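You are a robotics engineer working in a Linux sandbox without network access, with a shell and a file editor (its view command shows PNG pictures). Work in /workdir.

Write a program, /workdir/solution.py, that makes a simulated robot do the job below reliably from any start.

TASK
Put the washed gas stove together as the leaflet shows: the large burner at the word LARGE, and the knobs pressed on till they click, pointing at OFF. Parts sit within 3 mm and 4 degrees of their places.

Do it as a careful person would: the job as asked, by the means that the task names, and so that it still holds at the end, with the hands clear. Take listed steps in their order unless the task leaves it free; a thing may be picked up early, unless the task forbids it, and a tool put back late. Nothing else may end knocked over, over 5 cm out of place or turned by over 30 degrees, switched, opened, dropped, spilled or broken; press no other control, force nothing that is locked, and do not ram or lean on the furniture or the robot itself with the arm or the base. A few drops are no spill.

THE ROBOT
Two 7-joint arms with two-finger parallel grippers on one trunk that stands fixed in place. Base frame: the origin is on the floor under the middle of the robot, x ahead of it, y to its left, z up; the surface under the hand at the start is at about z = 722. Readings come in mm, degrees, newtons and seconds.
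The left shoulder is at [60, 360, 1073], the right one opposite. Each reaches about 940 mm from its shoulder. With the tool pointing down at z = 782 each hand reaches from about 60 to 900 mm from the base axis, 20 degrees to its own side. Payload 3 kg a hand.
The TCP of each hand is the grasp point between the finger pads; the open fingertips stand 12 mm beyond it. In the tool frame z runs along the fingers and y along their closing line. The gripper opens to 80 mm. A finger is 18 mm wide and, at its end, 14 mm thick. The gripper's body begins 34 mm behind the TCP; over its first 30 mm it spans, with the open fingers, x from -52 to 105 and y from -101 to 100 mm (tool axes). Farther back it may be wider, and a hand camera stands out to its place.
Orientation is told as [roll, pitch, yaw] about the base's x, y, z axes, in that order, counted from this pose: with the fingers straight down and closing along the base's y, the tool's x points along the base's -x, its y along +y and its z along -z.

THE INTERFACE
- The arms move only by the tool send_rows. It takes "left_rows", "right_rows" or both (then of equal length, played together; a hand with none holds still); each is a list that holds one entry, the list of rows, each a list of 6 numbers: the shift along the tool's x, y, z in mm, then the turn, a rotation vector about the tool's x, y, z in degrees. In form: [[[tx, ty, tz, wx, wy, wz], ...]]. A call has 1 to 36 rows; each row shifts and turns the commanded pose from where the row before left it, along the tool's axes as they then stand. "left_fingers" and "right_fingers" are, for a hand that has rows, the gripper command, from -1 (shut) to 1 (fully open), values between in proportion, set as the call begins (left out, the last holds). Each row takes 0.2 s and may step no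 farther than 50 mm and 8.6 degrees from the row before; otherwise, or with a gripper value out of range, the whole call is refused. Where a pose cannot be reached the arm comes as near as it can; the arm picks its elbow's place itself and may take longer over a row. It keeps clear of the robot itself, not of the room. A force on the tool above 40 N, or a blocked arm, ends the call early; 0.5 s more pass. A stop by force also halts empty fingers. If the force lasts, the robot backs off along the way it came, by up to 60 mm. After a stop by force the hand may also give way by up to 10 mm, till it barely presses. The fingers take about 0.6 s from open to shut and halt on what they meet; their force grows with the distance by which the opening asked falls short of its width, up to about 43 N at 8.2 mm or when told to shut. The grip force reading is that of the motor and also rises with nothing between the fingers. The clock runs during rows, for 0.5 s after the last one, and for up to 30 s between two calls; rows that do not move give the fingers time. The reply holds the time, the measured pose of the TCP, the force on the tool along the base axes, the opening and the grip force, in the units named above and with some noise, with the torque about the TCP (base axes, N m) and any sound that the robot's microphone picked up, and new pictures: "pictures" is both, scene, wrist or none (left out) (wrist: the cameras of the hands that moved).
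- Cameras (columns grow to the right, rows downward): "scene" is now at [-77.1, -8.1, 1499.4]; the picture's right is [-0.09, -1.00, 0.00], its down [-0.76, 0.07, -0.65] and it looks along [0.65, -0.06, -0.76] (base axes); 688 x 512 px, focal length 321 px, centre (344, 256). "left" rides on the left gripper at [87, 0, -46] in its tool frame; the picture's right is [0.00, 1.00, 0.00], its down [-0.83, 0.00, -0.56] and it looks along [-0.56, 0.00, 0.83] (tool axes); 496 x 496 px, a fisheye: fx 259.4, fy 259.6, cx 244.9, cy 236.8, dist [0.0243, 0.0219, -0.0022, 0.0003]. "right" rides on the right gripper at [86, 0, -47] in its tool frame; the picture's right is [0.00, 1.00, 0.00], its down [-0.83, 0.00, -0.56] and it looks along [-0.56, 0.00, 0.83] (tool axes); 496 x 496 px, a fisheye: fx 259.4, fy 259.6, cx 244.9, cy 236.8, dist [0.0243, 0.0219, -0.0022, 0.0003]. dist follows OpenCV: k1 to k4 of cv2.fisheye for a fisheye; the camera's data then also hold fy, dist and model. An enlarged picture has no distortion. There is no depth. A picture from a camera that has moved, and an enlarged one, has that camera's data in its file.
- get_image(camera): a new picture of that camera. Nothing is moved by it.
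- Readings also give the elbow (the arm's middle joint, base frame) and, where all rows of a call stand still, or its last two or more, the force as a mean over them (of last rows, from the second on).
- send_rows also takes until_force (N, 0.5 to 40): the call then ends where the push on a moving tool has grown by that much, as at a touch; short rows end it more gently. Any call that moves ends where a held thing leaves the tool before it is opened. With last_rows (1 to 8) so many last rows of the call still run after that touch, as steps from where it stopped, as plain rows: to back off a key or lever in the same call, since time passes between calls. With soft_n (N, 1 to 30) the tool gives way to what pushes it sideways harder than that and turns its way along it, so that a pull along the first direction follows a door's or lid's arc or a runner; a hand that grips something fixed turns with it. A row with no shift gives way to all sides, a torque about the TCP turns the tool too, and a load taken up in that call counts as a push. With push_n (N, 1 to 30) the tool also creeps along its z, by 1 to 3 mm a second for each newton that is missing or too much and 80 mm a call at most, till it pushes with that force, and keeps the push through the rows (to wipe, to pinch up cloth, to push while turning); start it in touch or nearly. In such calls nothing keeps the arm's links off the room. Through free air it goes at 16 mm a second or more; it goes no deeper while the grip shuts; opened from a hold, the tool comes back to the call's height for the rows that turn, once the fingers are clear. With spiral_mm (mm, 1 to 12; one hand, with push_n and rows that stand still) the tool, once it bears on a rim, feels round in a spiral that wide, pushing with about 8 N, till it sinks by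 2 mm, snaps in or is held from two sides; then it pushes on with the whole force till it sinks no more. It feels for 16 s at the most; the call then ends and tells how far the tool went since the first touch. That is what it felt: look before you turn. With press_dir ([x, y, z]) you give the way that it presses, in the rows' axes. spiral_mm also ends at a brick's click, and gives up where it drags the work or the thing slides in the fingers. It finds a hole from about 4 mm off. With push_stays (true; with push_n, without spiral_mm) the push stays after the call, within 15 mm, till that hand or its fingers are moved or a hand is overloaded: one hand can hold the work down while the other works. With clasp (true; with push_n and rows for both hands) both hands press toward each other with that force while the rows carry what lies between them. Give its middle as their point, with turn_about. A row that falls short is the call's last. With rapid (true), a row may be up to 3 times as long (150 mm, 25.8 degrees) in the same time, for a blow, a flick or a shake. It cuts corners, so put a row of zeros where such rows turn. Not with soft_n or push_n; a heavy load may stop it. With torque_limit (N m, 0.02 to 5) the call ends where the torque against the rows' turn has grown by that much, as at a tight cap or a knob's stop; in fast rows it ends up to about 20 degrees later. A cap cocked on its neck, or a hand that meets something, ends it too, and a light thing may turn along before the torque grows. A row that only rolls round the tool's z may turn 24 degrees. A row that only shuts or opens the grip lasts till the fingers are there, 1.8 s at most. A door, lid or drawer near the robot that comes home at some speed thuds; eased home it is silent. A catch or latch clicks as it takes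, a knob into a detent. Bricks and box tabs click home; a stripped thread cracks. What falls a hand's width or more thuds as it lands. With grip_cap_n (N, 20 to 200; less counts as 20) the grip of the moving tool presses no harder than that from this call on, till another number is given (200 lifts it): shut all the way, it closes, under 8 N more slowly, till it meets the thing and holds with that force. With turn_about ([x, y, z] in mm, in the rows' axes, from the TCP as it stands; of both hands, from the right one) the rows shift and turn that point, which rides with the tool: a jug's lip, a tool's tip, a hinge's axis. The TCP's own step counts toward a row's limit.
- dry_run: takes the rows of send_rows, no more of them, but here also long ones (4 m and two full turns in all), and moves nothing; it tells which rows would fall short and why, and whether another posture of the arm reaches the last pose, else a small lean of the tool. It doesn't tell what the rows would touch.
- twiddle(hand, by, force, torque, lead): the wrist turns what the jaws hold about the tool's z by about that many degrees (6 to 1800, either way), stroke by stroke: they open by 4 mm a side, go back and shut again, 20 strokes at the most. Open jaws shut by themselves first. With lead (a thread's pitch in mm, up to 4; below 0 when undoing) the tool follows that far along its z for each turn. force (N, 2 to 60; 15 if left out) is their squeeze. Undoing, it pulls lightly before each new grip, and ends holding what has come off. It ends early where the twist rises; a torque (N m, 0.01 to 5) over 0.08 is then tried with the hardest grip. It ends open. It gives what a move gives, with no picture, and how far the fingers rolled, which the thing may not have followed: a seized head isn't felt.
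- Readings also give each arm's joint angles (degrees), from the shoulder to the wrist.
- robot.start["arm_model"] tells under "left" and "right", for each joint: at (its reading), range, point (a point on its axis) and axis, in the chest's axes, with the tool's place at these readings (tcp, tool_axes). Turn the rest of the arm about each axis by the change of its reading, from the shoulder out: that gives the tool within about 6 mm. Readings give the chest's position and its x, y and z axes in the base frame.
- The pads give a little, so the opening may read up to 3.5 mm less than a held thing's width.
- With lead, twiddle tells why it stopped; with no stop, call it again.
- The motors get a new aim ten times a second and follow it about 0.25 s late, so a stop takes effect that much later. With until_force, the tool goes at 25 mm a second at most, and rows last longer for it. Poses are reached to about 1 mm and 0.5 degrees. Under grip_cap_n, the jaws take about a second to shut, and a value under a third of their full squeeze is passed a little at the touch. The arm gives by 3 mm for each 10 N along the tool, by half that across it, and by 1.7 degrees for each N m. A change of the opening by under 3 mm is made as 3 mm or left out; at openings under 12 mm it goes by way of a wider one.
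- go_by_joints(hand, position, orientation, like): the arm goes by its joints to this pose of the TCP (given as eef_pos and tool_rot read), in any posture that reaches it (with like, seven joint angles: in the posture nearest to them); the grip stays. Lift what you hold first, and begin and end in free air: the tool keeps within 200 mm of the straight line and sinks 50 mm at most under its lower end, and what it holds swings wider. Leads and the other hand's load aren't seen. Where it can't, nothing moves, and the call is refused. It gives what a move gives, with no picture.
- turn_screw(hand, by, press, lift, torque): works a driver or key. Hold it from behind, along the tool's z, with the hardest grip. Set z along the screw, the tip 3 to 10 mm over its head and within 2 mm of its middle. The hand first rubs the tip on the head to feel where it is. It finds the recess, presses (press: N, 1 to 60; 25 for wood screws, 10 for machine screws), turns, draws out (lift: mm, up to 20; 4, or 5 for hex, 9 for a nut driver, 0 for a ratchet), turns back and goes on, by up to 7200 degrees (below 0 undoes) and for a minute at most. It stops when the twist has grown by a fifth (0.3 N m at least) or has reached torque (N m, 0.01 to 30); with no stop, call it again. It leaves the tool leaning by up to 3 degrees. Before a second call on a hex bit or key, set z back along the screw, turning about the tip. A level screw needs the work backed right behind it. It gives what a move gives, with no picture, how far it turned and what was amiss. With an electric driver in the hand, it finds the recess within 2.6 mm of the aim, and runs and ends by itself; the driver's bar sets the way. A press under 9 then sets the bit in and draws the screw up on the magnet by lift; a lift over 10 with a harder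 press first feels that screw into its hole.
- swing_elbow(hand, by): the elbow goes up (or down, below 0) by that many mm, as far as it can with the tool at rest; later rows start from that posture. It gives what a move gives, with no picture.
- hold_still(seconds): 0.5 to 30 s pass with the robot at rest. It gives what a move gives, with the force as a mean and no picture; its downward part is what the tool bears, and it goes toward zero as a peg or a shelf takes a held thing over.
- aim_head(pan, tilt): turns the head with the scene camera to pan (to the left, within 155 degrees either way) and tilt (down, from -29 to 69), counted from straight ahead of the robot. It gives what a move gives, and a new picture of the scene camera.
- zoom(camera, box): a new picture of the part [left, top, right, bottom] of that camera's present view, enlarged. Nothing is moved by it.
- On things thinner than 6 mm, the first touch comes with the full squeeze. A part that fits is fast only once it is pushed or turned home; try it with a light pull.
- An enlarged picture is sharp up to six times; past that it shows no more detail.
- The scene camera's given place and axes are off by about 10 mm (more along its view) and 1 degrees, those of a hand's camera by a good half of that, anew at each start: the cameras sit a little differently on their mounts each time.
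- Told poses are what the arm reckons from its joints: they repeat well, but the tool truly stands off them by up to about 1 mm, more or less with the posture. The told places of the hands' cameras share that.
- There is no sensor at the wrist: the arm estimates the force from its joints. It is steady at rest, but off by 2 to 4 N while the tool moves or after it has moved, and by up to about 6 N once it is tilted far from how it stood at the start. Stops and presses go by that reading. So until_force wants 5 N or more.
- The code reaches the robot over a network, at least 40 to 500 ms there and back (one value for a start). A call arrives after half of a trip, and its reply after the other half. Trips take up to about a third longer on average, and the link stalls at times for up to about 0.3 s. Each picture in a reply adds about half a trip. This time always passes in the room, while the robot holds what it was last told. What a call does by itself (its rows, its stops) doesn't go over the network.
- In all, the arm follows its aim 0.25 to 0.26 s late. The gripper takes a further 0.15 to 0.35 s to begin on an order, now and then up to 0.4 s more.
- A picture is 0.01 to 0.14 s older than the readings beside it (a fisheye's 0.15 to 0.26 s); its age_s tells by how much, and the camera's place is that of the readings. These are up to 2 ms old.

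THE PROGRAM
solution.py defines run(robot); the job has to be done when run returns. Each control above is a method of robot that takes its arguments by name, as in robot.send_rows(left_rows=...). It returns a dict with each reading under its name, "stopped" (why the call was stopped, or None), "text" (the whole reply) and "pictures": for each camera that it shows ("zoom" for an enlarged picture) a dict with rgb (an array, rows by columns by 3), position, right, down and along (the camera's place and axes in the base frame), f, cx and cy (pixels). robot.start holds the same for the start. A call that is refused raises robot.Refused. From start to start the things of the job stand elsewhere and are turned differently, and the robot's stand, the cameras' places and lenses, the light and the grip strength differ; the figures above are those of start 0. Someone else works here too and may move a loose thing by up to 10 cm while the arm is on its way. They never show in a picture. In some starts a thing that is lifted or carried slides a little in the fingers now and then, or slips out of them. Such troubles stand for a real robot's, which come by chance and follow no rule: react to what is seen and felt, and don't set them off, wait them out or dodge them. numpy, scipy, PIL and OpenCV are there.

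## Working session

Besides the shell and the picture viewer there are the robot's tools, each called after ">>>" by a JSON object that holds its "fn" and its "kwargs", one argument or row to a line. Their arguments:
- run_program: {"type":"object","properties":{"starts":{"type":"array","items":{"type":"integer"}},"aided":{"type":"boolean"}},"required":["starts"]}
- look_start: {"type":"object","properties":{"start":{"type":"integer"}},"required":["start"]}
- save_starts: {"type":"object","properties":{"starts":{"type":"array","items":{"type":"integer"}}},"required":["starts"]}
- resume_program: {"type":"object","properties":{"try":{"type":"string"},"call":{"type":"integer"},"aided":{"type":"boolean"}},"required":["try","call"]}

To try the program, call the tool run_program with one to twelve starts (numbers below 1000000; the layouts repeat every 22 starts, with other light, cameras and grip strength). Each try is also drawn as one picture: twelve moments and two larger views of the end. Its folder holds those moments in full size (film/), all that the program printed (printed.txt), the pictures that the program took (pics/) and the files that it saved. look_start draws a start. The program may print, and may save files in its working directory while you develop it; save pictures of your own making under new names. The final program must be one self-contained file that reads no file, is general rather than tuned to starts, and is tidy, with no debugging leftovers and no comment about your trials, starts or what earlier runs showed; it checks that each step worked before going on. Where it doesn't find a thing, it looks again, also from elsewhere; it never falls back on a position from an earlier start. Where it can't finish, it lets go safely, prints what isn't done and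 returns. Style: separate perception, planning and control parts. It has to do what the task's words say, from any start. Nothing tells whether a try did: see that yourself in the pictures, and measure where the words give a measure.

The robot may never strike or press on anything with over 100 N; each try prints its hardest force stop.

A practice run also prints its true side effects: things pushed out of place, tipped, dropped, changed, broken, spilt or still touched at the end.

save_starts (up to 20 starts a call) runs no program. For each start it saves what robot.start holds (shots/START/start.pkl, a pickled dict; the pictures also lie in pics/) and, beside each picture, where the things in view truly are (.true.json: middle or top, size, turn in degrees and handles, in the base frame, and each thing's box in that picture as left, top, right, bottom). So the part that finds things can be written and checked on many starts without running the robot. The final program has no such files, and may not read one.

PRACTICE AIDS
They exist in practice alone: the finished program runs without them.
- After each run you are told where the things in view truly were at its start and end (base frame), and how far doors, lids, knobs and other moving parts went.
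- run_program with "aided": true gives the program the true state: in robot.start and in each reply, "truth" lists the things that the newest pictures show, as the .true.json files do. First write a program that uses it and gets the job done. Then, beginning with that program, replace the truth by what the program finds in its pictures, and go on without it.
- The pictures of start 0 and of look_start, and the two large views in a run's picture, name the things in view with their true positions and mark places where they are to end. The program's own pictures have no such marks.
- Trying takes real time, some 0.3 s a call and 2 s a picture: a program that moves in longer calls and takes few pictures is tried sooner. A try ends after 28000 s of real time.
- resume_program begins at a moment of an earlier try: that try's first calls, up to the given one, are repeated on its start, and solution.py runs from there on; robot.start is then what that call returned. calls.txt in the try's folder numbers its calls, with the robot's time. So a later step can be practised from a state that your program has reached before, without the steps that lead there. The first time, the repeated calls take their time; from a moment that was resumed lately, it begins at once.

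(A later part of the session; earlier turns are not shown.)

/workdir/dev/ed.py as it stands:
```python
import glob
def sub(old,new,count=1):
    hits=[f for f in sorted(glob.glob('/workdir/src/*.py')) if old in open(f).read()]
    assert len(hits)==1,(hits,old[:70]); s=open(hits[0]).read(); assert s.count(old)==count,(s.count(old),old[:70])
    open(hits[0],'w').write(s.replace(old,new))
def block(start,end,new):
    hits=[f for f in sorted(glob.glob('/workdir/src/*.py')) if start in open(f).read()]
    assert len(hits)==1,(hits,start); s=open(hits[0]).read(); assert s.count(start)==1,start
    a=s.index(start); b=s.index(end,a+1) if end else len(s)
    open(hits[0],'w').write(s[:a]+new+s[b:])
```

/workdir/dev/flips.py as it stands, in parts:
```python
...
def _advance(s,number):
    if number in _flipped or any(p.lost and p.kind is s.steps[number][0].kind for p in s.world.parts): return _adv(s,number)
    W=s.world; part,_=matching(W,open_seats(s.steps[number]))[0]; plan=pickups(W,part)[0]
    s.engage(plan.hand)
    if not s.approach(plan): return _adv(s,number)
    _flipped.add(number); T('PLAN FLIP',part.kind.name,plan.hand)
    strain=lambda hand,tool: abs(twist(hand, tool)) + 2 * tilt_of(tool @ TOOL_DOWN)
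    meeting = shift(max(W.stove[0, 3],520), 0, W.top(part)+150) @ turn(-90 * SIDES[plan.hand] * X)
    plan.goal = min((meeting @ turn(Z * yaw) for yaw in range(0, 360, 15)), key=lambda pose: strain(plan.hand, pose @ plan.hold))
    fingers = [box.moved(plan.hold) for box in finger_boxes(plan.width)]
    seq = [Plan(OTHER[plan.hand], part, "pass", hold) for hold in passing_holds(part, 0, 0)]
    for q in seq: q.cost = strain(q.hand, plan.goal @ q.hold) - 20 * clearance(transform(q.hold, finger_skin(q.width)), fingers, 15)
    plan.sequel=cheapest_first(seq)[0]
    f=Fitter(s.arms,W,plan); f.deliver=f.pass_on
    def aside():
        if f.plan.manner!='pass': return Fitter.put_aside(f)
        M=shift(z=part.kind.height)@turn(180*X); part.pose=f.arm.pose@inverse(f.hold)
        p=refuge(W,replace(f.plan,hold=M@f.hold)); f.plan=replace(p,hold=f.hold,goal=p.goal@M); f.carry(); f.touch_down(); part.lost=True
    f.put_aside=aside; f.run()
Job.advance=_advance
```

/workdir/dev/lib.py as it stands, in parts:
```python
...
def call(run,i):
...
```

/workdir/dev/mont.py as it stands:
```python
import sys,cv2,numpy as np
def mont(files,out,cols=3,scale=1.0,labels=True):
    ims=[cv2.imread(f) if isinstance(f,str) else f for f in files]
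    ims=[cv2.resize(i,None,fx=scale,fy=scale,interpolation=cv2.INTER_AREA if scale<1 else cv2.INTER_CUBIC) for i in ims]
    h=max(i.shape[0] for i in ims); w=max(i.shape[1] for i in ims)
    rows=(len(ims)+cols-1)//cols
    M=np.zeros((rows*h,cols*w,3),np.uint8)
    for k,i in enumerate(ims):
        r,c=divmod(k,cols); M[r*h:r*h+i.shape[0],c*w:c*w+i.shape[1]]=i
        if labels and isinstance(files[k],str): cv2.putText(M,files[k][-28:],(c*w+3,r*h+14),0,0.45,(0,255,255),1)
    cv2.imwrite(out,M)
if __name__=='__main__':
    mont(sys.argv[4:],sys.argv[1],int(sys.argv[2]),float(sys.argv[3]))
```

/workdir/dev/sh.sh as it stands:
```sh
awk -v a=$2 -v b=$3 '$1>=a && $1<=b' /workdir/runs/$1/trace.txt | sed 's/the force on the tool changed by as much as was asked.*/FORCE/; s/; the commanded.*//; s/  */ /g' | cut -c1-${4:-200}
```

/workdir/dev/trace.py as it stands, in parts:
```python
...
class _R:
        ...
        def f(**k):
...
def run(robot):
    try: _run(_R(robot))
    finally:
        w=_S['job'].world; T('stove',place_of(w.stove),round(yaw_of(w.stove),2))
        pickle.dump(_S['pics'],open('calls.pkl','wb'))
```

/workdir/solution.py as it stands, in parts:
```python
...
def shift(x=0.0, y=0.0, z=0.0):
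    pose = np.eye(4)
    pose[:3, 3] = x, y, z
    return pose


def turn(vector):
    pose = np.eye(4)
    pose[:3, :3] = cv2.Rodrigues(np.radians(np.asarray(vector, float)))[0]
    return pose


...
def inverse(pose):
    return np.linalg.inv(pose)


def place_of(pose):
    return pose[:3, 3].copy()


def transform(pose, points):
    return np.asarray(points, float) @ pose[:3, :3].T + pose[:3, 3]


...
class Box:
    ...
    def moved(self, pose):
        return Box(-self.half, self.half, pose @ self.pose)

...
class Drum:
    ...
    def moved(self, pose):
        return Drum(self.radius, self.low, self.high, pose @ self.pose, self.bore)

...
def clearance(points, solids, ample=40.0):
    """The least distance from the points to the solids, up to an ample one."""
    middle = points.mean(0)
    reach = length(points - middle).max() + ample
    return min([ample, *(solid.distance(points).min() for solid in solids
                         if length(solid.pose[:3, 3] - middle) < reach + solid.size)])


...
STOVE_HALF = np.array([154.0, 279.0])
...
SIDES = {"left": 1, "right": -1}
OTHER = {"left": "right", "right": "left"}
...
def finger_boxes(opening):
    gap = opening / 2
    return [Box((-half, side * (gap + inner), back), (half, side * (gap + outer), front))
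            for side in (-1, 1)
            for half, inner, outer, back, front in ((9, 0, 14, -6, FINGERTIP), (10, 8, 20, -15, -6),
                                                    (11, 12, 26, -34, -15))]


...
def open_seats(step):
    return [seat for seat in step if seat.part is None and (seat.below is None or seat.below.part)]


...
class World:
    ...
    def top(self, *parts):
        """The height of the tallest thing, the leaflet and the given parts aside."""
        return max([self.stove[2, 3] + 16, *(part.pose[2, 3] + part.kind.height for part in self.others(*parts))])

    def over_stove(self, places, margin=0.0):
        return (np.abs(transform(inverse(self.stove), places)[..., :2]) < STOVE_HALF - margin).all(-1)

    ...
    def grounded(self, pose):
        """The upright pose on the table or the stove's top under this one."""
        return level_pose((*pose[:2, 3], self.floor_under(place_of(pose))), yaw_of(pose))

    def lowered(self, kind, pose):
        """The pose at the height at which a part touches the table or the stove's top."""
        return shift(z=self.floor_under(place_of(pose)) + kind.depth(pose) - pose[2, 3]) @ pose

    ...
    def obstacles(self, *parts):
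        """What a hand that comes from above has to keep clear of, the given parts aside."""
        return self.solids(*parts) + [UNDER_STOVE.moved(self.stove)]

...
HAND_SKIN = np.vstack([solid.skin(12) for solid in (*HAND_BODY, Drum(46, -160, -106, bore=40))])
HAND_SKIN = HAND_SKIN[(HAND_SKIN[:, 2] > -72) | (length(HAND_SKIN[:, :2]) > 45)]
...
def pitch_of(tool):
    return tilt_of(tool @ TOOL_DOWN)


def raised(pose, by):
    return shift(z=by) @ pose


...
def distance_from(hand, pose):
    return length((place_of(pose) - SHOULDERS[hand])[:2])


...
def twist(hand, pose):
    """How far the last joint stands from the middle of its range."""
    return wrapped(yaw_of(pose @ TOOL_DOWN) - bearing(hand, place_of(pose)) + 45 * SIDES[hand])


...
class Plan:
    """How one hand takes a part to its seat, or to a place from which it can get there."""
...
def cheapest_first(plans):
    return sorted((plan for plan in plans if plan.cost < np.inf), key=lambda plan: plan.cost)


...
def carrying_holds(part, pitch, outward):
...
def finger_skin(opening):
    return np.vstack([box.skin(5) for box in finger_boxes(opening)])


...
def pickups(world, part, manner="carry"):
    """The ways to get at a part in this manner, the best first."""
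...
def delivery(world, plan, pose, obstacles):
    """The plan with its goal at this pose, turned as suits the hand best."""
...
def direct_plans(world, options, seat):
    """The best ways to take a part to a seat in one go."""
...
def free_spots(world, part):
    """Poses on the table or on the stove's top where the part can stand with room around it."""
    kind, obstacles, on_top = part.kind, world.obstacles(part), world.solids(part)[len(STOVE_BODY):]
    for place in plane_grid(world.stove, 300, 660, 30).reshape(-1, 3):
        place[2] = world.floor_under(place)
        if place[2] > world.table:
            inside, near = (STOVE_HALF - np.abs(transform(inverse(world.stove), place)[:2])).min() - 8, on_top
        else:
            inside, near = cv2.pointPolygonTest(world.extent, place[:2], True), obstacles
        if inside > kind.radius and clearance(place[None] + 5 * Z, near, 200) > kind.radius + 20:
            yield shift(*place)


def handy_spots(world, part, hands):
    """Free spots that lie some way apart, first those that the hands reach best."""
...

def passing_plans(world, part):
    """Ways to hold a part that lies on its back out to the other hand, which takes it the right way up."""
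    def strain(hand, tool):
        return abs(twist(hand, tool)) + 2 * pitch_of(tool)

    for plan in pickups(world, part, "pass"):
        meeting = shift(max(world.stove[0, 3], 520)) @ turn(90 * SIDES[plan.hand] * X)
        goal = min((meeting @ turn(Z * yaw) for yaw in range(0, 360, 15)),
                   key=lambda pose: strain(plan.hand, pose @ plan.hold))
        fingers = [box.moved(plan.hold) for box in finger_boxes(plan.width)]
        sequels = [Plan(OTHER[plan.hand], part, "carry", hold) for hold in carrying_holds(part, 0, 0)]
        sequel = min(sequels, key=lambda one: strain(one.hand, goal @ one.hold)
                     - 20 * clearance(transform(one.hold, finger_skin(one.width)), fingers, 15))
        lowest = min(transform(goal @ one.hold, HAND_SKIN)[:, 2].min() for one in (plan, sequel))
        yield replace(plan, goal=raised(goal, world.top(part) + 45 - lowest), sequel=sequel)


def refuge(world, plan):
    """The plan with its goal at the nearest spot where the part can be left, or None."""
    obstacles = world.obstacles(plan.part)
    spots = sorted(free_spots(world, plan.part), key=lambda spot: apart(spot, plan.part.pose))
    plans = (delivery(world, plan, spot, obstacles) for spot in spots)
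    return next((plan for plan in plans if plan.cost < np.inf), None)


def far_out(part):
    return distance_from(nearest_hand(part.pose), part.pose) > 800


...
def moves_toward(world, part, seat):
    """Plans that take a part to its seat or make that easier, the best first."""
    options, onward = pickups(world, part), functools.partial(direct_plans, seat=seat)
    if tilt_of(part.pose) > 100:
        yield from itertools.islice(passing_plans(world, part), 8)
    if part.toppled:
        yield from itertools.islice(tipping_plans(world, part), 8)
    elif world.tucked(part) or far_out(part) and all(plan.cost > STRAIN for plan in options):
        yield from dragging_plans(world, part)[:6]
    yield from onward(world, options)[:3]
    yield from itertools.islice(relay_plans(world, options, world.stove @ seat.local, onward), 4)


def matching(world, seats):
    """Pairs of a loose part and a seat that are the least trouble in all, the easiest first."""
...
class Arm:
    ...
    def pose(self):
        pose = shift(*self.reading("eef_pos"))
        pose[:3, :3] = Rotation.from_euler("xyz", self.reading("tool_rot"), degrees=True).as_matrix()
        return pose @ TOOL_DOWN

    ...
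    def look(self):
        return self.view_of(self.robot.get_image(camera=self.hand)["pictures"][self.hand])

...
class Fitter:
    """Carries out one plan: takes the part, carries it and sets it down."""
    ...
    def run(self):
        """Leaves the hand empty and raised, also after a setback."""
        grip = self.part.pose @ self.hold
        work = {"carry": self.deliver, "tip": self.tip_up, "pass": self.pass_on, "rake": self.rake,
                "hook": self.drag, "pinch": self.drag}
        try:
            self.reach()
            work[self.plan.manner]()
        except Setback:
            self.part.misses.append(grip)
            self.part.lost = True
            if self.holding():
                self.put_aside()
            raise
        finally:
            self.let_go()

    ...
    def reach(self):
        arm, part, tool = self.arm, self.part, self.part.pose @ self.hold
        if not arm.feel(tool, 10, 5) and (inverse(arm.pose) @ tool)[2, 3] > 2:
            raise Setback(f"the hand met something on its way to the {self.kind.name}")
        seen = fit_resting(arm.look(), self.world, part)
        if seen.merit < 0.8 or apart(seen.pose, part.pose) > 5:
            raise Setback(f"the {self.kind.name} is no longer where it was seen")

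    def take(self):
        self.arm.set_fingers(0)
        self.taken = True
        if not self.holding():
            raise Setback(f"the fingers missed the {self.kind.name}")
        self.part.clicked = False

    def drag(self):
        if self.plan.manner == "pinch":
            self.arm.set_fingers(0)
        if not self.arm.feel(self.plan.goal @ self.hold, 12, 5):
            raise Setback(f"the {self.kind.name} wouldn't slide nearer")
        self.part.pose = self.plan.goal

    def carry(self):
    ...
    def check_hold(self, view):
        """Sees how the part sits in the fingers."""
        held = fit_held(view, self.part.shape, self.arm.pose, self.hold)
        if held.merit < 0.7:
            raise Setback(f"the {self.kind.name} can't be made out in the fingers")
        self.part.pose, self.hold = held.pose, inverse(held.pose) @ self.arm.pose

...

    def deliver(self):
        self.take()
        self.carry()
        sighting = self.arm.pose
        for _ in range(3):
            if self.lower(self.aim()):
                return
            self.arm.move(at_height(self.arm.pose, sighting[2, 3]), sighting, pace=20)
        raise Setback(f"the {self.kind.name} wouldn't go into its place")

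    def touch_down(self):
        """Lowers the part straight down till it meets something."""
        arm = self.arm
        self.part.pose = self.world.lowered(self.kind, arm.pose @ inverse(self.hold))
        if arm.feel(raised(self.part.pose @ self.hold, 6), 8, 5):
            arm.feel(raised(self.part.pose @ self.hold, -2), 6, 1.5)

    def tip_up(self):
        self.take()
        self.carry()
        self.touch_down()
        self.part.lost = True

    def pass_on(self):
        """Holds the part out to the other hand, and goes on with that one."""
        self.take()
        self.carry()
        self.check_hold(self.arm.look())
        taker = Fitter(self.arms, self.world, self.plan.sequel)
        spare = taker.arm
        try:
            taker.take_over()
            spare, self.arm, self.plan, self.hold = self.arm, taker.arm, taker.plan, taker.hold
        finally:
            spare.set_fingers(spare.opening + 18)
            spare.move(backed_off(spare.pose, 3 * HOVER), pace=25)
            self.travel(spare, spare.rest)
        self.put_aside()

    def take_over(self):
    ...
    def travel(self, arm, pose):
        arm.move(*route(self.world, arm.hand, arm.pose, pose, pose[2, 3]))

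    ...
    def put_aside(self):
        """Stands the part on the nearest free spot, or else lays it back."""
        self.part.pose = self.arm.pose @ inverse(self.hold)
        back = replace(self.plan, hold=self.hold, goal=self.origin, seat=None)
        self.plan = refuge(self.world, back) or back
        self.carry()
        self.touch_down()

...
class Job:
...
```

```bash
cd /workdir/dev && cat > t.py <<'E'
from ed import *
block('def passing_plans(','def refuge(','')
sub('''def far_out(part):''','''def passing_plans(world, part, seat):
    """Ways to hold a part that lies on its back out to the other hand, which takes it the right way up."""
    def strain(hand, tool):
        return abs(twist(hand, tool)) + 2 * pitch_of(tool)

    for plan in pickups(world, part, "pass")[:40]:
        meeting = shift(max(world.stove[0, 3], 520)) @ turn(90 * SIDES[plan.hand] * X)
        goal = min((meeting @ turn(Z * yaw) for yaw in range(0, 360, 15)),
                   key=lambda pose: strain(plan.hand, pose @ plan.hold))
        fingers = [box.moved(plan.hold) for box in finger_boxes(plan.width)]
        options = [Plan(OTHER[plan.hand], part, "carry", hold) for hold in carrying_holds(part, 0, 0)]
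        for option in options:
            room = clearance(transform(option.hold, finger_skin(option.width)), fingers, 15)
            option.cost = strain(option.hand, goal @ option.hold) - 20 * room
        options = cheapest_first(options)[:4]
        sequel = next(iter(direct_plans(world, options, seat)), None) or refuge(world, options[0])
        if sequel:
            lowest = min(transform(goal @ one.hold, HAND_SKIN)[:, 2].min() for one in (plan, sequel))
            yield replace(plan, goal=raised(goal, world.top(part) + 45 - lowest), sequel=sequel)


def far_out(part):''')
sub("passing_plans(world, part), 8)","passing_plans(world, part, seat), 8)")
sub("if inside > kind.radius and clearance(place[None] + 5 * Z, near, 200) > kind.radius + 20:","if inside > 0 and clearance(place[None] + 5 * Z, near, 200) > kind.radius + 20:")
sub('''            inside, near = (STOVE_HALF - np.abs(transform(inverse(world.stove), place)[:2])).min() - 8, on_top
''','''            inside, near = world.over_stove(place, kind.radius + 8), on_top
''')
sub("inside, near = cv2.pointPolygonTest(world.extent, place[:2], True), obstacles","inside, near = cv2.pointPolygonTest(world.extent, place[:2], True) > 35, obstacles")
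sub("if inside > 0 and clearance","if inside and clearance")
sub('''    def deliver(self):
        self.take()
        self.carry()
''','''    def deliver(self):
        self.carry()
''')
sub('''    def tip_up(self):
        self.take()
''','''    def tip_up(self):
''')
sub('''        self.take()
        self.carry()
        self.check_hold(self.arm.look())
''','''        self.carry()
        self.check_hold(self.arm.look())
''')
sub('''        self.take()
        self.carry()
        view = arm.look()
''','''        self.carry()
        view = arm.look()
''')
sub('''            self.travel(spare, spare.rest)
        self.put_aside()
''','''            self.travel(spare, spare.rest)
        self.deliver()
''')
sub('''            spare, self.arm, self.plan, self.hold = self.arm, taker.arm, taker.plan, taker.hold
''','''            spare, self.arm, self.plan, self.hold = self.arm, taker.arm, taker.plan, taker.hold
            self.origin = self.world.grounded(self.origin)
''')
sub('''        work = {"carry": self.deliver, "tip": self.tip_up, "pass": self.pass_on, "rake": self.rake,
                "hook": self.drag, "pinch": self.drag}
        try:
            self.reach()
            work[self.plan.manner]()
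''','''        lifts = {"carry": self.deliver, "tip": self.tip_up, "pass": self.pass_on, "rake": self.rake}
        try:
            self.reach()
            if self.plan.manner in lifts:
                self.take()
                lifts[self.plan.manner]()
            else:
                self.drag()
''')
s=open('flips.py').read()
a=s.index('    f=Fitter(')
s=s[:a]+"""    f=Fitter(s.arms,W,plan)
    def deliver():
        if f.plan.manner!='pass': return f.pass_on()
        M=shift(z=part.kind.height)@turn(180*X); part.pose=f.arm.pose@inverse(f.hold)
        p=next(q for q in (delivery(W,replace(f.plan,hold=M@f.hold),spot,W.obstacles(part)) for spot in handy_spots(W,part,[f.plan.hand])) if q.cost<np.inf)
        f.plan=replace(p,hold=f.hold,goal=p.goal@M); f.carry(); f.touch_down(); part.lost=True
    f.deliver=deliver; f.run()
Job.advance=_advance
"""
open('flips.py','w').write(s)
E
python t.py; cat > t.py <<'E'
from lib import *
for r in ('025_start16','025_start20','025_start21'):
    v,W,p=call(r,2)[:3]
    print([place_of(s).round() for s in handy_spots(W,p,['right'])][:6])
    p.pose=W.lowered(p.kind,p.pose@turn(179*X)); t=time.time()
    pl=next(passing_plans(W,p,W.seats[0]),None); print(pl and (pl.hand,place_of(pl.goal),pl.sequel.seat and pl.sequel.seat.name),time.time()-t)
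E
python t.py; cd ..; grep -h MEET runs/025*/trace.txt;  cat src/*.py dev/trace.py dev/flips.py > solution.py
```

```text
[array([669., 494., 711.]), array([728., 503., 711.]), array([690., 558., 711.]), array([711., 622., 711.])]
('left', array([520.  ,   0.  , 953.68]), 'left burner') 0.49230241775512695
[array([315., 464., 716.]), array([375., 471., 716.]), array([398., 534., 716.]), array([422., 597., 716.])]
('left', array([535.82,   0.  , 967.06]), 'left burner') 0.5602104663848877
[array([584., 453., 719.]), array([644., 457., 719.]), array([579., 513., 719.]), array([639., 517., 719.])]
('left', array([523.9 ,   0.  , 975.23]), 'left burner') 0.6919572353363037
 170.8 MEET left [520.   16.8 949.8] 53.1 [-1.8 -0.1 -3. ] [ -55.   82.   80.  134.   47.   18. -136.]
 170.8 MEET right [507.4  -1.4 903.3] 55.4 [ 0.3  1.6 -0.2] [ -56.   99.   74.  136.    8.   10. -192.]
 160.5 MEET left [536.   15.9 954.6] 51.7 [-0.8 -0.3  0.5] [ -57.   94.   79.  135.   13.   13. -107.]
 160.5 MEET right [536.1  -4.5 908.2] 56.1 [ 0.4  0.2 -1. ] [-37.  54.  59. 124.  82.  47. -70.]
 165.1 MEET left [524.2  17.  957.5] 53.3 [ 1.7 -1.8  1.5] [ -57.   87.   81.  135.   34.   14. -116.]
 165.1 MEET right [512.1  -1.2 911.2] 54.7 [ 0.2 -3.3  3.3] [ -56.   98.   74.  136.    6.   10. -189.]
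```

```bash
cd /workdir/dev && python - <<'E'
s=open('flips.py').read()
s=s.replace("part,_=matching(W,open_seats(s.steps[number]))[0]; plan=pickups(W,part)[0]\n","""P=cheapest_first(q for part,_ in matching(W,open_seats(s.steps[number])) for q in pickups(W,part))
    plan=next((q for q in P if any(distance_from(OTHER[q.hand],x)<800 for x in handy_spots(W,q.part,[OTHER[q.hand]])[:1])),None)
    if plan is None: _flipped.add(number); return
    part=plan.part
""")
s=s.replace("W.top(part)+150","W.top(part)+170")
open('flips.py','w').write(s)
E
cd ..; cat src/*.py dev/trace.py dev/flips.py > solution.py
```

```text
(no output)
```

>>> {"fn": "run_program", "kwargs": {
  "starts": [16,20,21,40],
  "aided": true
}}

```text
start 16: the program ran to its end; ended at 1722 s after 758 calls; force stops 0; side effects: none; picture: runs/026_start16/film.png
truly, at the start (base frame, mm): drip pan middle [292.0, 498.0, 718.0], turned 6.0 degrees; large burner base middle [722.0, 366.0, 728.0], turned -24.0 degrees; large flame ring middle [762.0, -22.0, 720.0], turned -49.0 degrees; large burner cap middle [326.0, 641.0, 720.0], turned 73.0 degrees; pan support middle [446.0, -353.0, 742.0], turned -165.0 degrees; drip pan middle [500.0, 455.0, 718.0], turned -83.0 degrees; small burner base middle [729.0, 190.0, 728.0], turned 74.0 degrees; small flame ring middle [777.0, -344.0, 720.0], turned -168.0 degrees; small burner cap middle [583.0, 646.0, 720.0], turned -46.0 degrees; pan support middle [644.0, -344.0, 742.0], turned -65.0 degrees; drip pan middle [775.0, 591.0, 718.0], turned -155.0 degrees; small burner base middle [773.0, -132.0, 728.0], turned -84.0 degrees; small flame ring middle [843.0, -219.0, 720.0], turned -178.0 degrees; small burner cap middle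 [455.0, 590.0, 720.0], turned 55.0 degrees; pan support middle [914.0, -400.0, 742.0], turned -1.0 degrees; stove knob middle [417.0, -496.0, 726.0], turned 67.0 degrees
truly, at the end (base frame, mm): drip pan middle [501.0, -147.0, 790.0], turned -76.0 degrees; large burner base middle [445.0, 230.0, 802.0], turned -61.0 degrees; large flame ring middle [445.0, 230.0, 822.0], turned -26.0 degrees; large burner cap middle [445.0, 230.0, 831.0], turned 6.0 degrees; pan support middle [501.0, -147.0, 817.0], turned -172.0 degrees; drip pan middle [557.0, 54.0, 790.0], turned -119.0 degrees; small burner base middle [502.0, -147.0, 802.0], turned 112.0 degrees; small flame ring middle [503.0, -148.0, 822.0], turned 67.0 degrees; small burner cap middle [558.0, 54.0, 831.0], turned -113.0 degrees; pan support middle [443.0, 231.0, 817.0], turned -82.0 degrees; drip pan middle [444.0, 229.0, 790.0], turned 169.0 degrees; small burner base middle [557.0, 53.0, 802.0], turned -151.0 degrees; small flame ring middle [557.0, 54.0, 822.0], turned -154.0 degrees; small burner cap middle [503.0, -148.0, 831.0], turned 20.0 degrees; pan support middle [557.0, 53.0, 817.0], turned -82.0 degrees; stove knob middle [382.0, 28.0, 800.0], turned -82.0 degrees
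Setback: the large burner base is no longer where it was seen.
Setback: the knob is no longer where it was seen.
The stove is put together.

start 20: the program ran to its end; ended at 2363 s after 1008 calls; force stops 1, the hardest at 40 N; side effects: none; picture: runs/026_start20/film.png
truly, at the start (base frame, mm): drip pan middle [365.0, 480.0, 723.0], turned -174.0 degrees; large burner base middle [803.0, 388.0, 733.0], turned -56.0 degrees; large flame ring middle [808.0, 45.0, 725.0], turned -60.0 degrees; large burner cap middle [645.0, 710.0, 725.0], turned -71.0 degrees; pan support middle [478.0, -335.0, 747.0], turned -78.0 degrees; drip pan middle [589.0, 528.0, 723.0], turned -69.0 degrees; small burner base middle [783.0, 266.0, 733.0], turned 78.0 degrees; small flame ring middle [876.0, -221.0, 725.0], turned -141.0 degrees; small burner cap middle [284.0, 593.0, 725.0], turned 166.0 degrees; pan support middle [668.0, -371.0, 747.0], turned -3.0 degrees; drip pan middle [814.0, 632.0, 723.0], turned -121.0 degrees; small burner base middle [801.0, 150.0, 733.0], turned -75.0 degrees; small flame ring middle [820.0, -134.0, 725.0], turned -97.0 degrees; small burner cap middle [410.0, 728.0, 725.0], turned 81.0 degrees; pan support middle [905.0, -358.0, 747.0], turned 4.0 degrees; stove knob middle [420.0, -459.0, 731.0], turned -161.0 degrees
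truly, at the end (base frame, mm): drip pan middle [537.0, -95.0, 795.0], turned 118.0 degrees; large burner base middle [496.0, 283.0, 807.0], turned -97.0 degrees; large flame ring middle [497.0, 283.0, 827.0], turned -39.0 degrees; large burner cap middle [496.0, 283.0, 836.0], turned -110.0 degrees; pan support middle [602.0, 103.0, 822.0], turned -84.0 degrees; drip pan middle [601.0, 104.0, 795.0], turned -109.0 degrees; small burner base middle [536.0, -95.0, 807.0], turned 42.0 degrees; small flame ring middle [536.0, -95.0, 827.0], turned -135.0 degrees; small burner cap middle [598.0, 103.0, 836.0], turned 35.0 degrees; pan support middle [495.0, 283.0, 822.0], turned 6.0 degrees; drip pan middle [495.0, 282.0, 795.0], turned -145.0 degrees; small burner base middle [599.0, 104.0, 807.0], turned -128.0 degrees; small flame ring middle [599.0, 104.0, 827.0], turned -29.0 degrees; small burner cap middle [536.0, -94.0, 836.0], turned -18.0 degrees; pan support middle [537.0, -95.0, 822.0], turned -84.0 degrees; stove knob middle [417.0, 149.0, 805.0], turned -84.0 degrees
Setback: the left arm was stopped (stopped in row 7 (left hand): the held thing left the tool; the commanded pose is now the measured one).
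Setback: the right arm fell short of its aim.
Setback: the knob is no longer where it was seen.
Setback: the knob is no longer where it was seen.
Setback: the knob wouldn't go into its place.
The stove is put together.

start 21: the program ran to its end; ended at 1751 s after 783 calls; force stops 0; side effects: none; picture: runs/026_start21/film.png
truly, at the start (base frame, mm): drip pan middle [397.0, 472.0, 727.0], turned -79.0 degrees; large burner base middle [768.0, 355.0, 736.0], turned -10.0 degrees; large flame ring middle [785.0, 23.0, 728.0], turned -178.0 degrees; large burner cap middle [691.0, 652.0, 728.0], turned -170.0 degrees; pan support middle [455.0, -327.0, 751.0], turned -92.0 degrees; drip pan middle [619.0, 494.0, 727.0], turned -73.0 degrees; small burner base middle [787.0, 213.0, 736.0], turned -46.0 degrees; small flame ring middle [778.0, -60.0, 728.0], turned -78.0 degrees; small burner cap middle [535.0, 645.0, 728.0], turned -32.0 degrees; pan support middle [654.0, -337.0, 751.0], turned -81.0 degrees; drip pan middle [825.0, 518.0, 727.0], turned 81.0 degrees; small burner base middle [760.0, 117.0, 736.0], turned 109.0 degrees; small flame ring middle [808.0, -150.0, 728.0], turned -154.0 degrees; small burner cap middle [364.0, 639.0, 728.0], turned -8.0 degrees; pan support middle [935.0, -331.0, 751.0], turned -7.0 degrees; stove knob middle [511.0, -451.0, 734.0], turned 86.0 degrees
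truly, at the end (base frame, mm): drip pan middle [518.0, -134.0, 799.0], turned -149.0 degrees; large burner base middle [488.0, 246.0, 810.0], turned -65.0 degrees; large flame ring middle [489.0, 246.0, 830.0], turned 6.0 degrees; large burner cap middle [488.0, 247.0, 839.0], turned 180.0 degrees; pan support middle [490.0, 246.0, 826.0], turned 4.0 degrees; drip pan middle [490.0, 246.0, 799.0], turned -68.0 degrees; small burner base middle [518.0, -134.0, 810.0], turned -101.0 degrees; small flame ring middle [518.0, -134.0, 830.0], turned 167.0 degrees; small burner cap middle [518.0, -134.0, 839.0], turned -103.0 degrees; pan support middle [518.0, -133.0, 826.0], turned -85.0 degrees; drip pan middle [588.0, 63.0, 799.0], turned 41.0 degrees; small burner base middle [588.0, 62.0, 810.0], turned -172.0 degrees; small flame ring middle [588.0, 62.0, 830.0], turned -29.0 degrees; small burner cap middle [588.0, 62.0, 839.0], turned -64.0 degrees; pan support middle [589.0, 63.0, 826.0], turned 94.0 degrees; stove knob middle [407.0, 114.0, 808.0], turned -85.0 degrees
Setback: the drip pan is no longer where it was seen.
Setback: the large burner base is no longer where it was seen.
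Setback: the knob is no longer where it was seen.
The stove is put together.

start 40: the program ran to its end; ended at 2230 s after 955 calls; force stops 1, the hardest at 40 N; side effects: none; picture: runs/026_start40/film.png
truly, at the start (base frame, mm): drip pan middle [351.0, 407.0, 734.0], turned -97.0 degrees; large burner base middle [744.0, 245.0, 743.0], turned -91.0 degrees; large flame ring middle [730.0, -84.0, 735.0], turned -97.0 degrees; large burner cap middle [321.0, 550.0, 735.0], turned 115.0 degrees; pan support middle [366.0, -446.0, 758.0], turned 173.0 degrees; drip pan middle [588.0, 374.0, 734.0], turned -98.0 degrees; small burner base middle [697.0, 108.0, 743.0], turned -154.0 degrees; small flame ring middle [733.0, -179.0, 735.0], turned -87.0 degrees; small burner cap middle [419.0, 547.0, 735.0], turned -159.0 degrees; pan support middle [575.0, -414.0, 758.0], turned -91.0 degrees; drip pan middle [801.0, 408.0, 734.0], turned 44.0 degrees; small burner base middle [737.0, 18.0, 743.0], turned -79.0 degrees; small flame ring middle [744.0, -272.0, 735.0], turned -95.0 degrees; small burner cap middle [473.0, 627.0, 735.0], turned -48.0 degrees; pan support middle [809.0, -485.0, 758.0], turned 152.0 degrees; stove knob middle [318.0, -623.0, 741.0], turned -71.0 degrees
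truly, at the end (base frame, mm): drip pan middle [440.0, 172.0, 806.0], turned -52.0 degrees; large burner base middle [440.0, 173.0, 817.0], turned 105.0 degrees; large flame ring middle [441.0, 172.0, 837.0], turned -37.0 degrees; large burner cap middle [440.0, 172.0, 846.0], turned 56.0 degrees; pan support middle [440.0, 172.0, 833.0], turned -89.0 degrees; drip pan middle [446.0, -208.0, 806.0], turned -128.0 degrees; small burner base middle [528.0, -17.0, 817.0], turned -93.0 degrees; small flame ring middle [446.0, -208.0, 837.0], turned -86.0 degrees; small burner cap middle [528.0, -18.0, 846.0], turned -115.0 degrees; pan support middle [448.0, -207.0, 833.0], turned -89.0 degrees; drip pan middle [528.0, -16.0, 806.0], turned 0.0 degrees; small burner base middle [446.0, -208.0, 817.0], turned -153.0 degrees; small flame ring middle [527.0, -18.0, 837.0], turned -50.0 degrees; small burner cap middle [445.0, -208.0, 846.0], turned -137.0 degrees; pan support middle [529.0, -14.0, 833.0], turned -179.0 degrees; stove knob middle [351.0, -19.0, 815.0], turned -89.0 degrees
Setback: the right arm fell short of its aim.
Setback: the drip pan is no longer where it was seen.
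Setback: the pan support is no longer where it was seen.
Setback: the pan support is no longer where it was seen.
Setback: the knob wouldn't go into its place.
The stove is put together.
```

```bash
cd /workdir/dev; cat > an2.py <<'E'
import sys,glob,re
# setbacks with context, poor searches, hard stops
for f in sorted(glob.glob(f'/workdir/runs/{sys.argv[1]}*/trace.txt')):
    L=open(f).read().split('\n'); print('==',f.split('/')[3],L[-2][:7]); keep=set(); plan=0
    for i,l in enumerate(L):
        if 'PLAN' in l: plan=i
        if 'SETBACK' in l and 'held thing' not in l: keep|={plan,i-1,i}
        if 'held thing' in l and '>>' in l: keep|={plan,i+1}
        if 'search' in l or 'passed its limit' in l or 'out of reach' in l or ('PLAN' in l and "('" in l): keep.add(i)
    for i in sorted(keep):
        l=re.sub(r'\s+',' ',L[i]); l=re.sub(r'; the commanded.*| from \[.*?\]|array|burner |flame |, approached as far as the arm can|\(1 is at the shoulder\)|\(the readings.*','',l)
        l=re.sub(r'(\d\d\d)\.\d*',r'\1',l).replace('the force on the tool changed by as much as was asked','force')
        print(('' if 'PLAN' in l else '  ')+l[:130])
E
python an2.py 026
```

```text
== 026_start16 1721.6 
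 237 PLAN FLIP large base left
   265 #19 fit_resting large base 0.47+0.32 [-0.4 0.6 1.4][-0.5 -0.1 -0. ]
   265 SETBACK the large base is no longer where it was seen
   325 #23 search large base 0.74+0.75 at [733 77.5 710] tilt 0
   522 #43 search small ring 0.82+0.62 at [535 594 727] tilt 180
 522 PLAN left small ring [535 594 727] pitch 180 cost 1 ('pass', ([520 , 0. , 975]))
   792 #67 search small cap 0.87+0.56 at [437 5.4 799] tilt 179
 804 PLAN right small cap [437 5.4 799] pitch 180 cost 21 ('pass', ([520 , 0. , 987]))
  1047 #91 search pan support 0.80+0.65 at [531 597 772] tilt 180
1047 PLAN left pan support [531 597 772] pitch 180 cost 0 ('pass', ([ 520 , 0. , 1011]))
  1313 #115 search knob 0.71+0.46 at [581 268 812] tilt 176
1313 PLAN left knob [581 268 812] pitch 180 cost 9 ('pass', ([ 520 , 0. , 1005]))
  1375 #118 fit_resting knob 0.36+0.11 [ 4.7 -0.7 -3.6][1.1 0.1 3.1]
  1375 SETBACK the knob is no longer where it was seen
  1436 #125 search knob 0.71+0.49 at [586 269 813] tilt 178
1436 PLAN left knob [586 269 813] pitch 180 cost 7 ('pass', ([ 520 , 0. , 1005]))
== 026_start20 2362.6 
 245 PLAN FLIP large base left
   252 at [804, 386, 956] [0.0, -0.1, -42.9] F [0.6, 1.1, 1.1] o 0.0 [ 3. 42. -8. 73. 6. 65. -48.]
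   284 #21 search large base 0.60+0.34 at [821 184 793] tilt 134
   328 #22 search large base 0.47+0.18 at [876 207 794] tilt 114
   400 #25 search large base 0.42+0.23 at [533 424 752] tilt 52
   444 #26 search large base 0.58+0.21 at [938 323 771] tilt 138
   483 #27 search large base 0.71+0.44 at [749 303 747] tilt 179
   517 #28 search large base 0.69+0.43 at [749 304 747] tilt 179
   577 #34 search large base 0.64+0.47 at [749 304 748] tilt 179
 577 PLAN left large base [749 304 748] pitch 180 cost 17 ('pass', ([535, 0. , 980]))
   825 #53 search small ring 0.79+0.54 at [471 691 732] tilt 180
 825 PLAN left small ring [471 691 732] pitch 180 cost 1 ('pass', ([535, 0. , 980]))
   889 >> right hand out of reach: row 22 (row 22: joint 1 at its end ; short by 20.0 mm and 8.0 degrees)
   890 >> right hand out of reach: row 1 (row 1: joint 1 at its end ; short by 6.0 mm and 2.0 degrees)
   890 SETBACK the right arm fell short of its aim
   953 #60 search small ring 0.62+0.66 at [480 61. 787] tilt 0
  1191 #80 search small cap 0.99+0.78 at [ 566 -473 732] tilt 178
1191 PLAN right small cap [ 566 -473 732] pitch 170 cost 15 ('pass', ([535, 0. , 983]))
  1439 #104 search pan support 0.80+0.65 at [468 692 778] tilt 179
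1439 PLAN left pan support [468 692 778] pitch 180 cost 2 ('pass', ([ 535, 0. , 1033]))
  1712 #128 search knob 0.95+0.71 at [473 692 746] tilt 173
1712 PLAN left knob [473 692 746] pitch 180 cost 9 ('pass', ([ 535, 0. , 1010]))
  1760 #131 fit_resting knob 0.39+0.17 [ 3.5 2.4 -4.1][-1.6 0.1 4.4]
  1760 SETBACK the knob is no longer where it was seen
  1828 #138 search knob 0.91+0.70 at [470 691 745] tilt 174
1828 PLAN left knob [470 691 745] pitch 180 cost 10 ('pass', ([ 535, 0. , 1010 ]))
  1873 #141 fit_resting knob 0.45+0.24 [-0.4 -0.4 1.2][-0.7 -0.1 -1.4]
  1873 SETBACK the knob is no longer where it was seen
  1940 #148 search knob 0.93+0.70 at [468 692 745] tilt 174
1940 PLAN left knob [468 692 745] pitch 180 cost 9 ('pass', ([ 535, 0. , 1010]))
  2025 >> stopped in row 2 (right hand): the force on the tool passed its limit at 40 N 
  2079 at [412, 83.2, 833] [0.3, -11.3, 5.1] F [-3.4, -1.0, 9.3] o 11.2 [ 35. 25. 16. 127 -36. 25. 76.]
  2085 SETBACK the knob wouldn't go into its place
  2144 #164 search knob 0.83+0.45 at [471 84.7 786] tilt 0
== 026_start21 1751.4 
 138 PLAN left drip pan [618 494 719] pitch 0 cost 11 left burner
   149 #2 fit_resting drip pan 0.12+0.02 [2.6 4.7 0.5][ 0.3 -1.1 -0. ]
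   149 SETBACK the drip pan is no longer where it was seen
   161 #3 search drip pan 0.70+0.65 at [562 423 720] tilt 0
 267 PLAN FLIP large base left
   296 #22 fit_resting large base 0.50+0.24 [ 1.5 0.3 -1.1][-1. 0.8 0. ]
   296 SETBACK the large base is no longer where it was seen
   360 #26 search large base 0.75+0.75 at [746 284 719] tilt 0
   548 #46 search small ring 0.74+0.54 at [587 422 736 ] tilt 180
 548 PLAN left small ring [587 422 736 ] pitch 180 cost 1 ('pass', ([524, 0., 983]))
   836 #70 search small cap 0.87+0.64 at [470 -8.8 807 ] tilt 179
 836 PLAN right small cap [470 -8.8 807 ] pitch 180 cost 23 ('pass', ([524 , 0. , 995]))
  1069 #94 search pan support 0.75+0.63 at [542 570 780] tilt 180
1069 PLAN left pan support [542 570 780] pitch 180 cost 1 ('pass', ([ 524, 0., 1037]))
  1390 #124 search knob 0.92+0.71 at [586 421 749] tilt 177
1390 PLAN left knob [586 421 749] pitch 180 cost 6 ('pass', ([ 524 , 0. , 1013]))
  1436 #127 fit_resting knob 0.41+0.20 [ 2.9 2.8 -4. ][ 0.3 -0.6 0.6]
  1436 SETBACK the knob is no longer where it was seen
  1502 #135 search knob 0.89+0.70 at [586 425 749 ] tilt 177
1502 PLAN left knob [586 425 749 ] pitch 180 cost 8 ('pass', ([ 524 , 0. , 1013]))
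== 026_start40 2229.9 
 141 PLAN FLIP drip pan left
   192 >> right hand out of reach: row 19 (row 19: joint 1 at its end ; short by 26.0 mm and 5.0 degrees)
   193 >> right hand out of reach: row 1 (row 1: joint 1 at its end ; short by 15.0 mm and 3.0 degrees)
   193 SETBACK the right arm fell short of its aim
   194 >> right hand out of reach: row 1 (row 1: joint 1 at its end ; short by 6.0 mm and 3.0 degrees)
   195 >> right hand out of reach: row 1 (row 1: joint 1 at its end ; short by 2.0 mm and 8.0 degrees)
   196 >> right hand out of reach: row 1 (row 1: joint 1 at its end ; short by 4.0 mm and 3.0 degrees)
   196 SETBACK the right arm fell short of its aim
   228 #5 search drip pan 0.55+0.46 at [478 137 816] tilt 176
 228 PLAN left drip pan [478 137 816] pitch 180 cost 10 ('pass', ([520 , 0. , 970]))
 384 PLAN left drip pan [587 374 726] pitch 0 cost 11 right burner
   396 #21 fit_resting drip pan 0.16+0.05 [-4.6 2. 0. ][-0.3 1.6 -0. ]
   396 SETBACK the drip pan is no longer where it was seen
   434 #24 search drip pan 0.81+0.74 at [681 343 726] tilt 0
   558 #34 search large base 0.64+0.38 at [ 560 -558 759] tilt 179
 558 PLAN right large base [ 560 -558 759] pitch 180 cost 16 ('pass', ([520 , 0. , 971]))
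   821 #58 search small ring 0.85+0.62 at [575 494 743 ] tilt 179
 821 PLAN left small ring [575 494 743 ] pitch 180 cost 1 ('pass', ([520 , 0. , 991]))
  1066 #82 search small cap 0.94+0.71 at [ 561 -525 742 ] tilt 178
1066 PLAN right small cap [ 561 -525 742 ] pitch 170 cost 42 ('pass', ([520 , 0. , 992]))
  1305 #106 search pan support 0.79+0.59 at [572 495 788] tilt 180
1305 PLAN left pan support [572 495 788] pitch 180 cost 1 ('pass', ([ 520 , 0. , 1005]))
  1357 #109 fit_resting pan support 0.43+0.31 [-0.7 1.2 -4.5][-0.4 -0.3 0.1]
  1357 SETBACK the pan support is no longer where it was seen
  1429 #113 search pan support 0.77+0.63 at [571 497 788] tilt 180
1429 PLAN left pan support [571 497 788] pitch 180 cost 1 ('pass', ([ 520 , 0. , 1057]))
  1481 #116 fit_resting pan support 0.44+0.23 [-1.5 2.8 -0.7][ 0.9 0.1 -0.6]
  1481 SETBACK the pan support is no longer where it was seen
  1557 #120 search pan support 0.79+0.67 at [572 497 788] tilt 180
1557 PLAN left pan support [572 497 788] pitch 180 cost 1 ('pass', ([ 520 , 0. , 1057]))
  1824 #144 search knob 0.91+0.72 at [574 494 756] tilt 178
1824 PLAN left knob [574 494 756] pitch 180 cost 5 ('pass', ([ 520 , 0. , 1020]))
  1932 >> stopped in row 10 (right hand): the force on the tool passed its limit at 40 N 
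  1970 at [372, -17.6, 827] [0.3, 0.5, -179] F [0.8, 1.4, -1.7] o 11.2 [ -6. 23. 49. 142 -39. 28. -105]
  1973 SETBACK the knob wouldn't go into its place
  2020 #160 search knob 0.81+0.37 at [422 -18.9 797] tilt 0
```

```bash
cd /workdir; grep -h -E "MEET|UNWIND|joint 1" runs/026_start20/trace.txt | sed 's/  */ /g; s/\] [0-9.]* \[[^]]*\]/]/' | cut -c1-100 | sed -n 1,34p; sh dev/sh.sh 026_start40 165 215 130
```

```text
 234.7 UNWIND left 131.2 -3.0 None
 637.7 MEET left [534.9 -18.9 979.8] [ 4. 22. 18. 126. 105. 73. -139.]
 637.7 MEET right [534.7 -30.2 980.7] [ 1. 19. 16. 130. 102. 77. -196.]
 781.6 MEET left [536.1 -4.3 994. ] [ -48. 60. 78. 128. 74. 32. -209.]
 781.6 MEET right [536.4 -19.5 994.2] [ 41. 16. -23. 129. 101. 78. -129.]
 868.5 MEET left [535.4 -3.2 979.9] [ -51. 75. 82. 130. 56. 20. -129.]
 868.5 MEET right [536.5 -17. 979.4] [ 123. -91. -98. 135. 20. 13. -176.]
 889.2 >> right hand out of reach, approached as far as the arm can: row 22 (row 22: joint 1 at its 
 890.0 >> right hand out of reach, approached as far as the arm can: row 1 (row 1: joint 1 at its en
 909.2 UNWIND right 77.3 -1.3 None
 923.8 UNWIND left 118.8 0.7 None
 938.2 UNWIND left 106.2 0.2 None
 981.9 UNWIND left 57.9 0.4 None
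1142.0 MEET left [ 536.8 21. 1004.3] [-109. -28. 123. 132. 117. 98. -126.]
1142.0 MEET right [ 537.3 3. 1005.2] [ 126. -92. -95. 135. 14. 10. -184.]
1180.4 UNWIND right 70.2 -1.2 None
1232.9 MEET left [535.5 21.4 982.9] [ -58. 88. 83. 136. 28. 12. -198.]
1232.9 MEET right [535.2 1.8 983. ] [-52. 78. 83. 134. 20. 13. -94.]
1357.4 UNWIND right 119.0 1.1 None
1395.2 MEET left [ 468.1 -3.1 1013.4] [ 19. 8. 4. 141. 110. 78. -151.]
1395.2 MEET right [522.4 -57.1 967.1] [ -62. 79. 81. 137. 41. 22. -117.]
1492.4 MEET left [ 469.3 -2.1 1033.8] [ 20. 5. 3. 141. 109. 77. -148.]
1492.4 MEET right [511.3 -54.4 990.3] [-66. 91. 82. 142. 19. 14. -86.]
1657.9 MEET left [ 536.6 -0.5 1021.6] [ 125. -87. -93. 135. 22. 11. -188.]
1657.9 MEET right [ 535.8 -28.8 1022.1] [ -30. 20. 48. 131. 96. 68. -133.]
1701.1 UNWIND left 111.3 -7.7 None
1989.8 MEET left [ 535.7 -0. 1011.1] [ -36. 30. 60. 128. 93. 58. -144.]
1989.8 MEET right [ 536.9 -29. 1012.5] [ -37. 26. 56. 129. 90. 63. -179.]
2119.2 UNWIND left 82.9 1.8 None
2185.7 UNWIND left 57.0 0.0 None
2336.0 UNWIND left 73.5 1.1 None
 174.0 #4 fit_resting drip pan 0.81+0.33 [-1.1 -0.9 0.4][0.3 0.3 0. ]
 176.0 MEET left [520.4 18. 985.1] 53.3 [ 0.6 0.2 -2.4] [ 25. 14. -6. 132. 100. 73. -136.]
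 176.0 MEET right [507.2 -1.4 939.8] 54.7 [ 0. -1.7 3.6] [ 123. -99. -104. 139. -0. 8. -181.]
 192.8 >> right hand out of reach, approached as far as the arm can: row 19 (row 19: joint 1 at its end (1 is at the shoulder); sh
 193.6 >> right hand out of reach, approached as far as the arm can: row 1 (row 1: joint 1 at its end (1 is at the shoulder); shor
 193.6 SETBACK the right arm fell short of its aim
 194.6 >> right hand out of reach, approached as far as the arm can: row 1 (row 1: joint 1 at its end (1 is at the shoulder); shor
 195.4 >> right hand out of reach, approached as far as the arm can: row 1 (row 1: joint 1 at its end (1 is at the shoulder); shor
 196.3 >> right hand out of reach, approached as far as the arm can: row 1 (row 1: joint 1 at its end (1 is at the shoulder); shor
 196.3 SETBACK the right arm fell short of its aim
 197.7 >> heard: thud
 205.7 UNWIND right 81.6 -1.1 None
```

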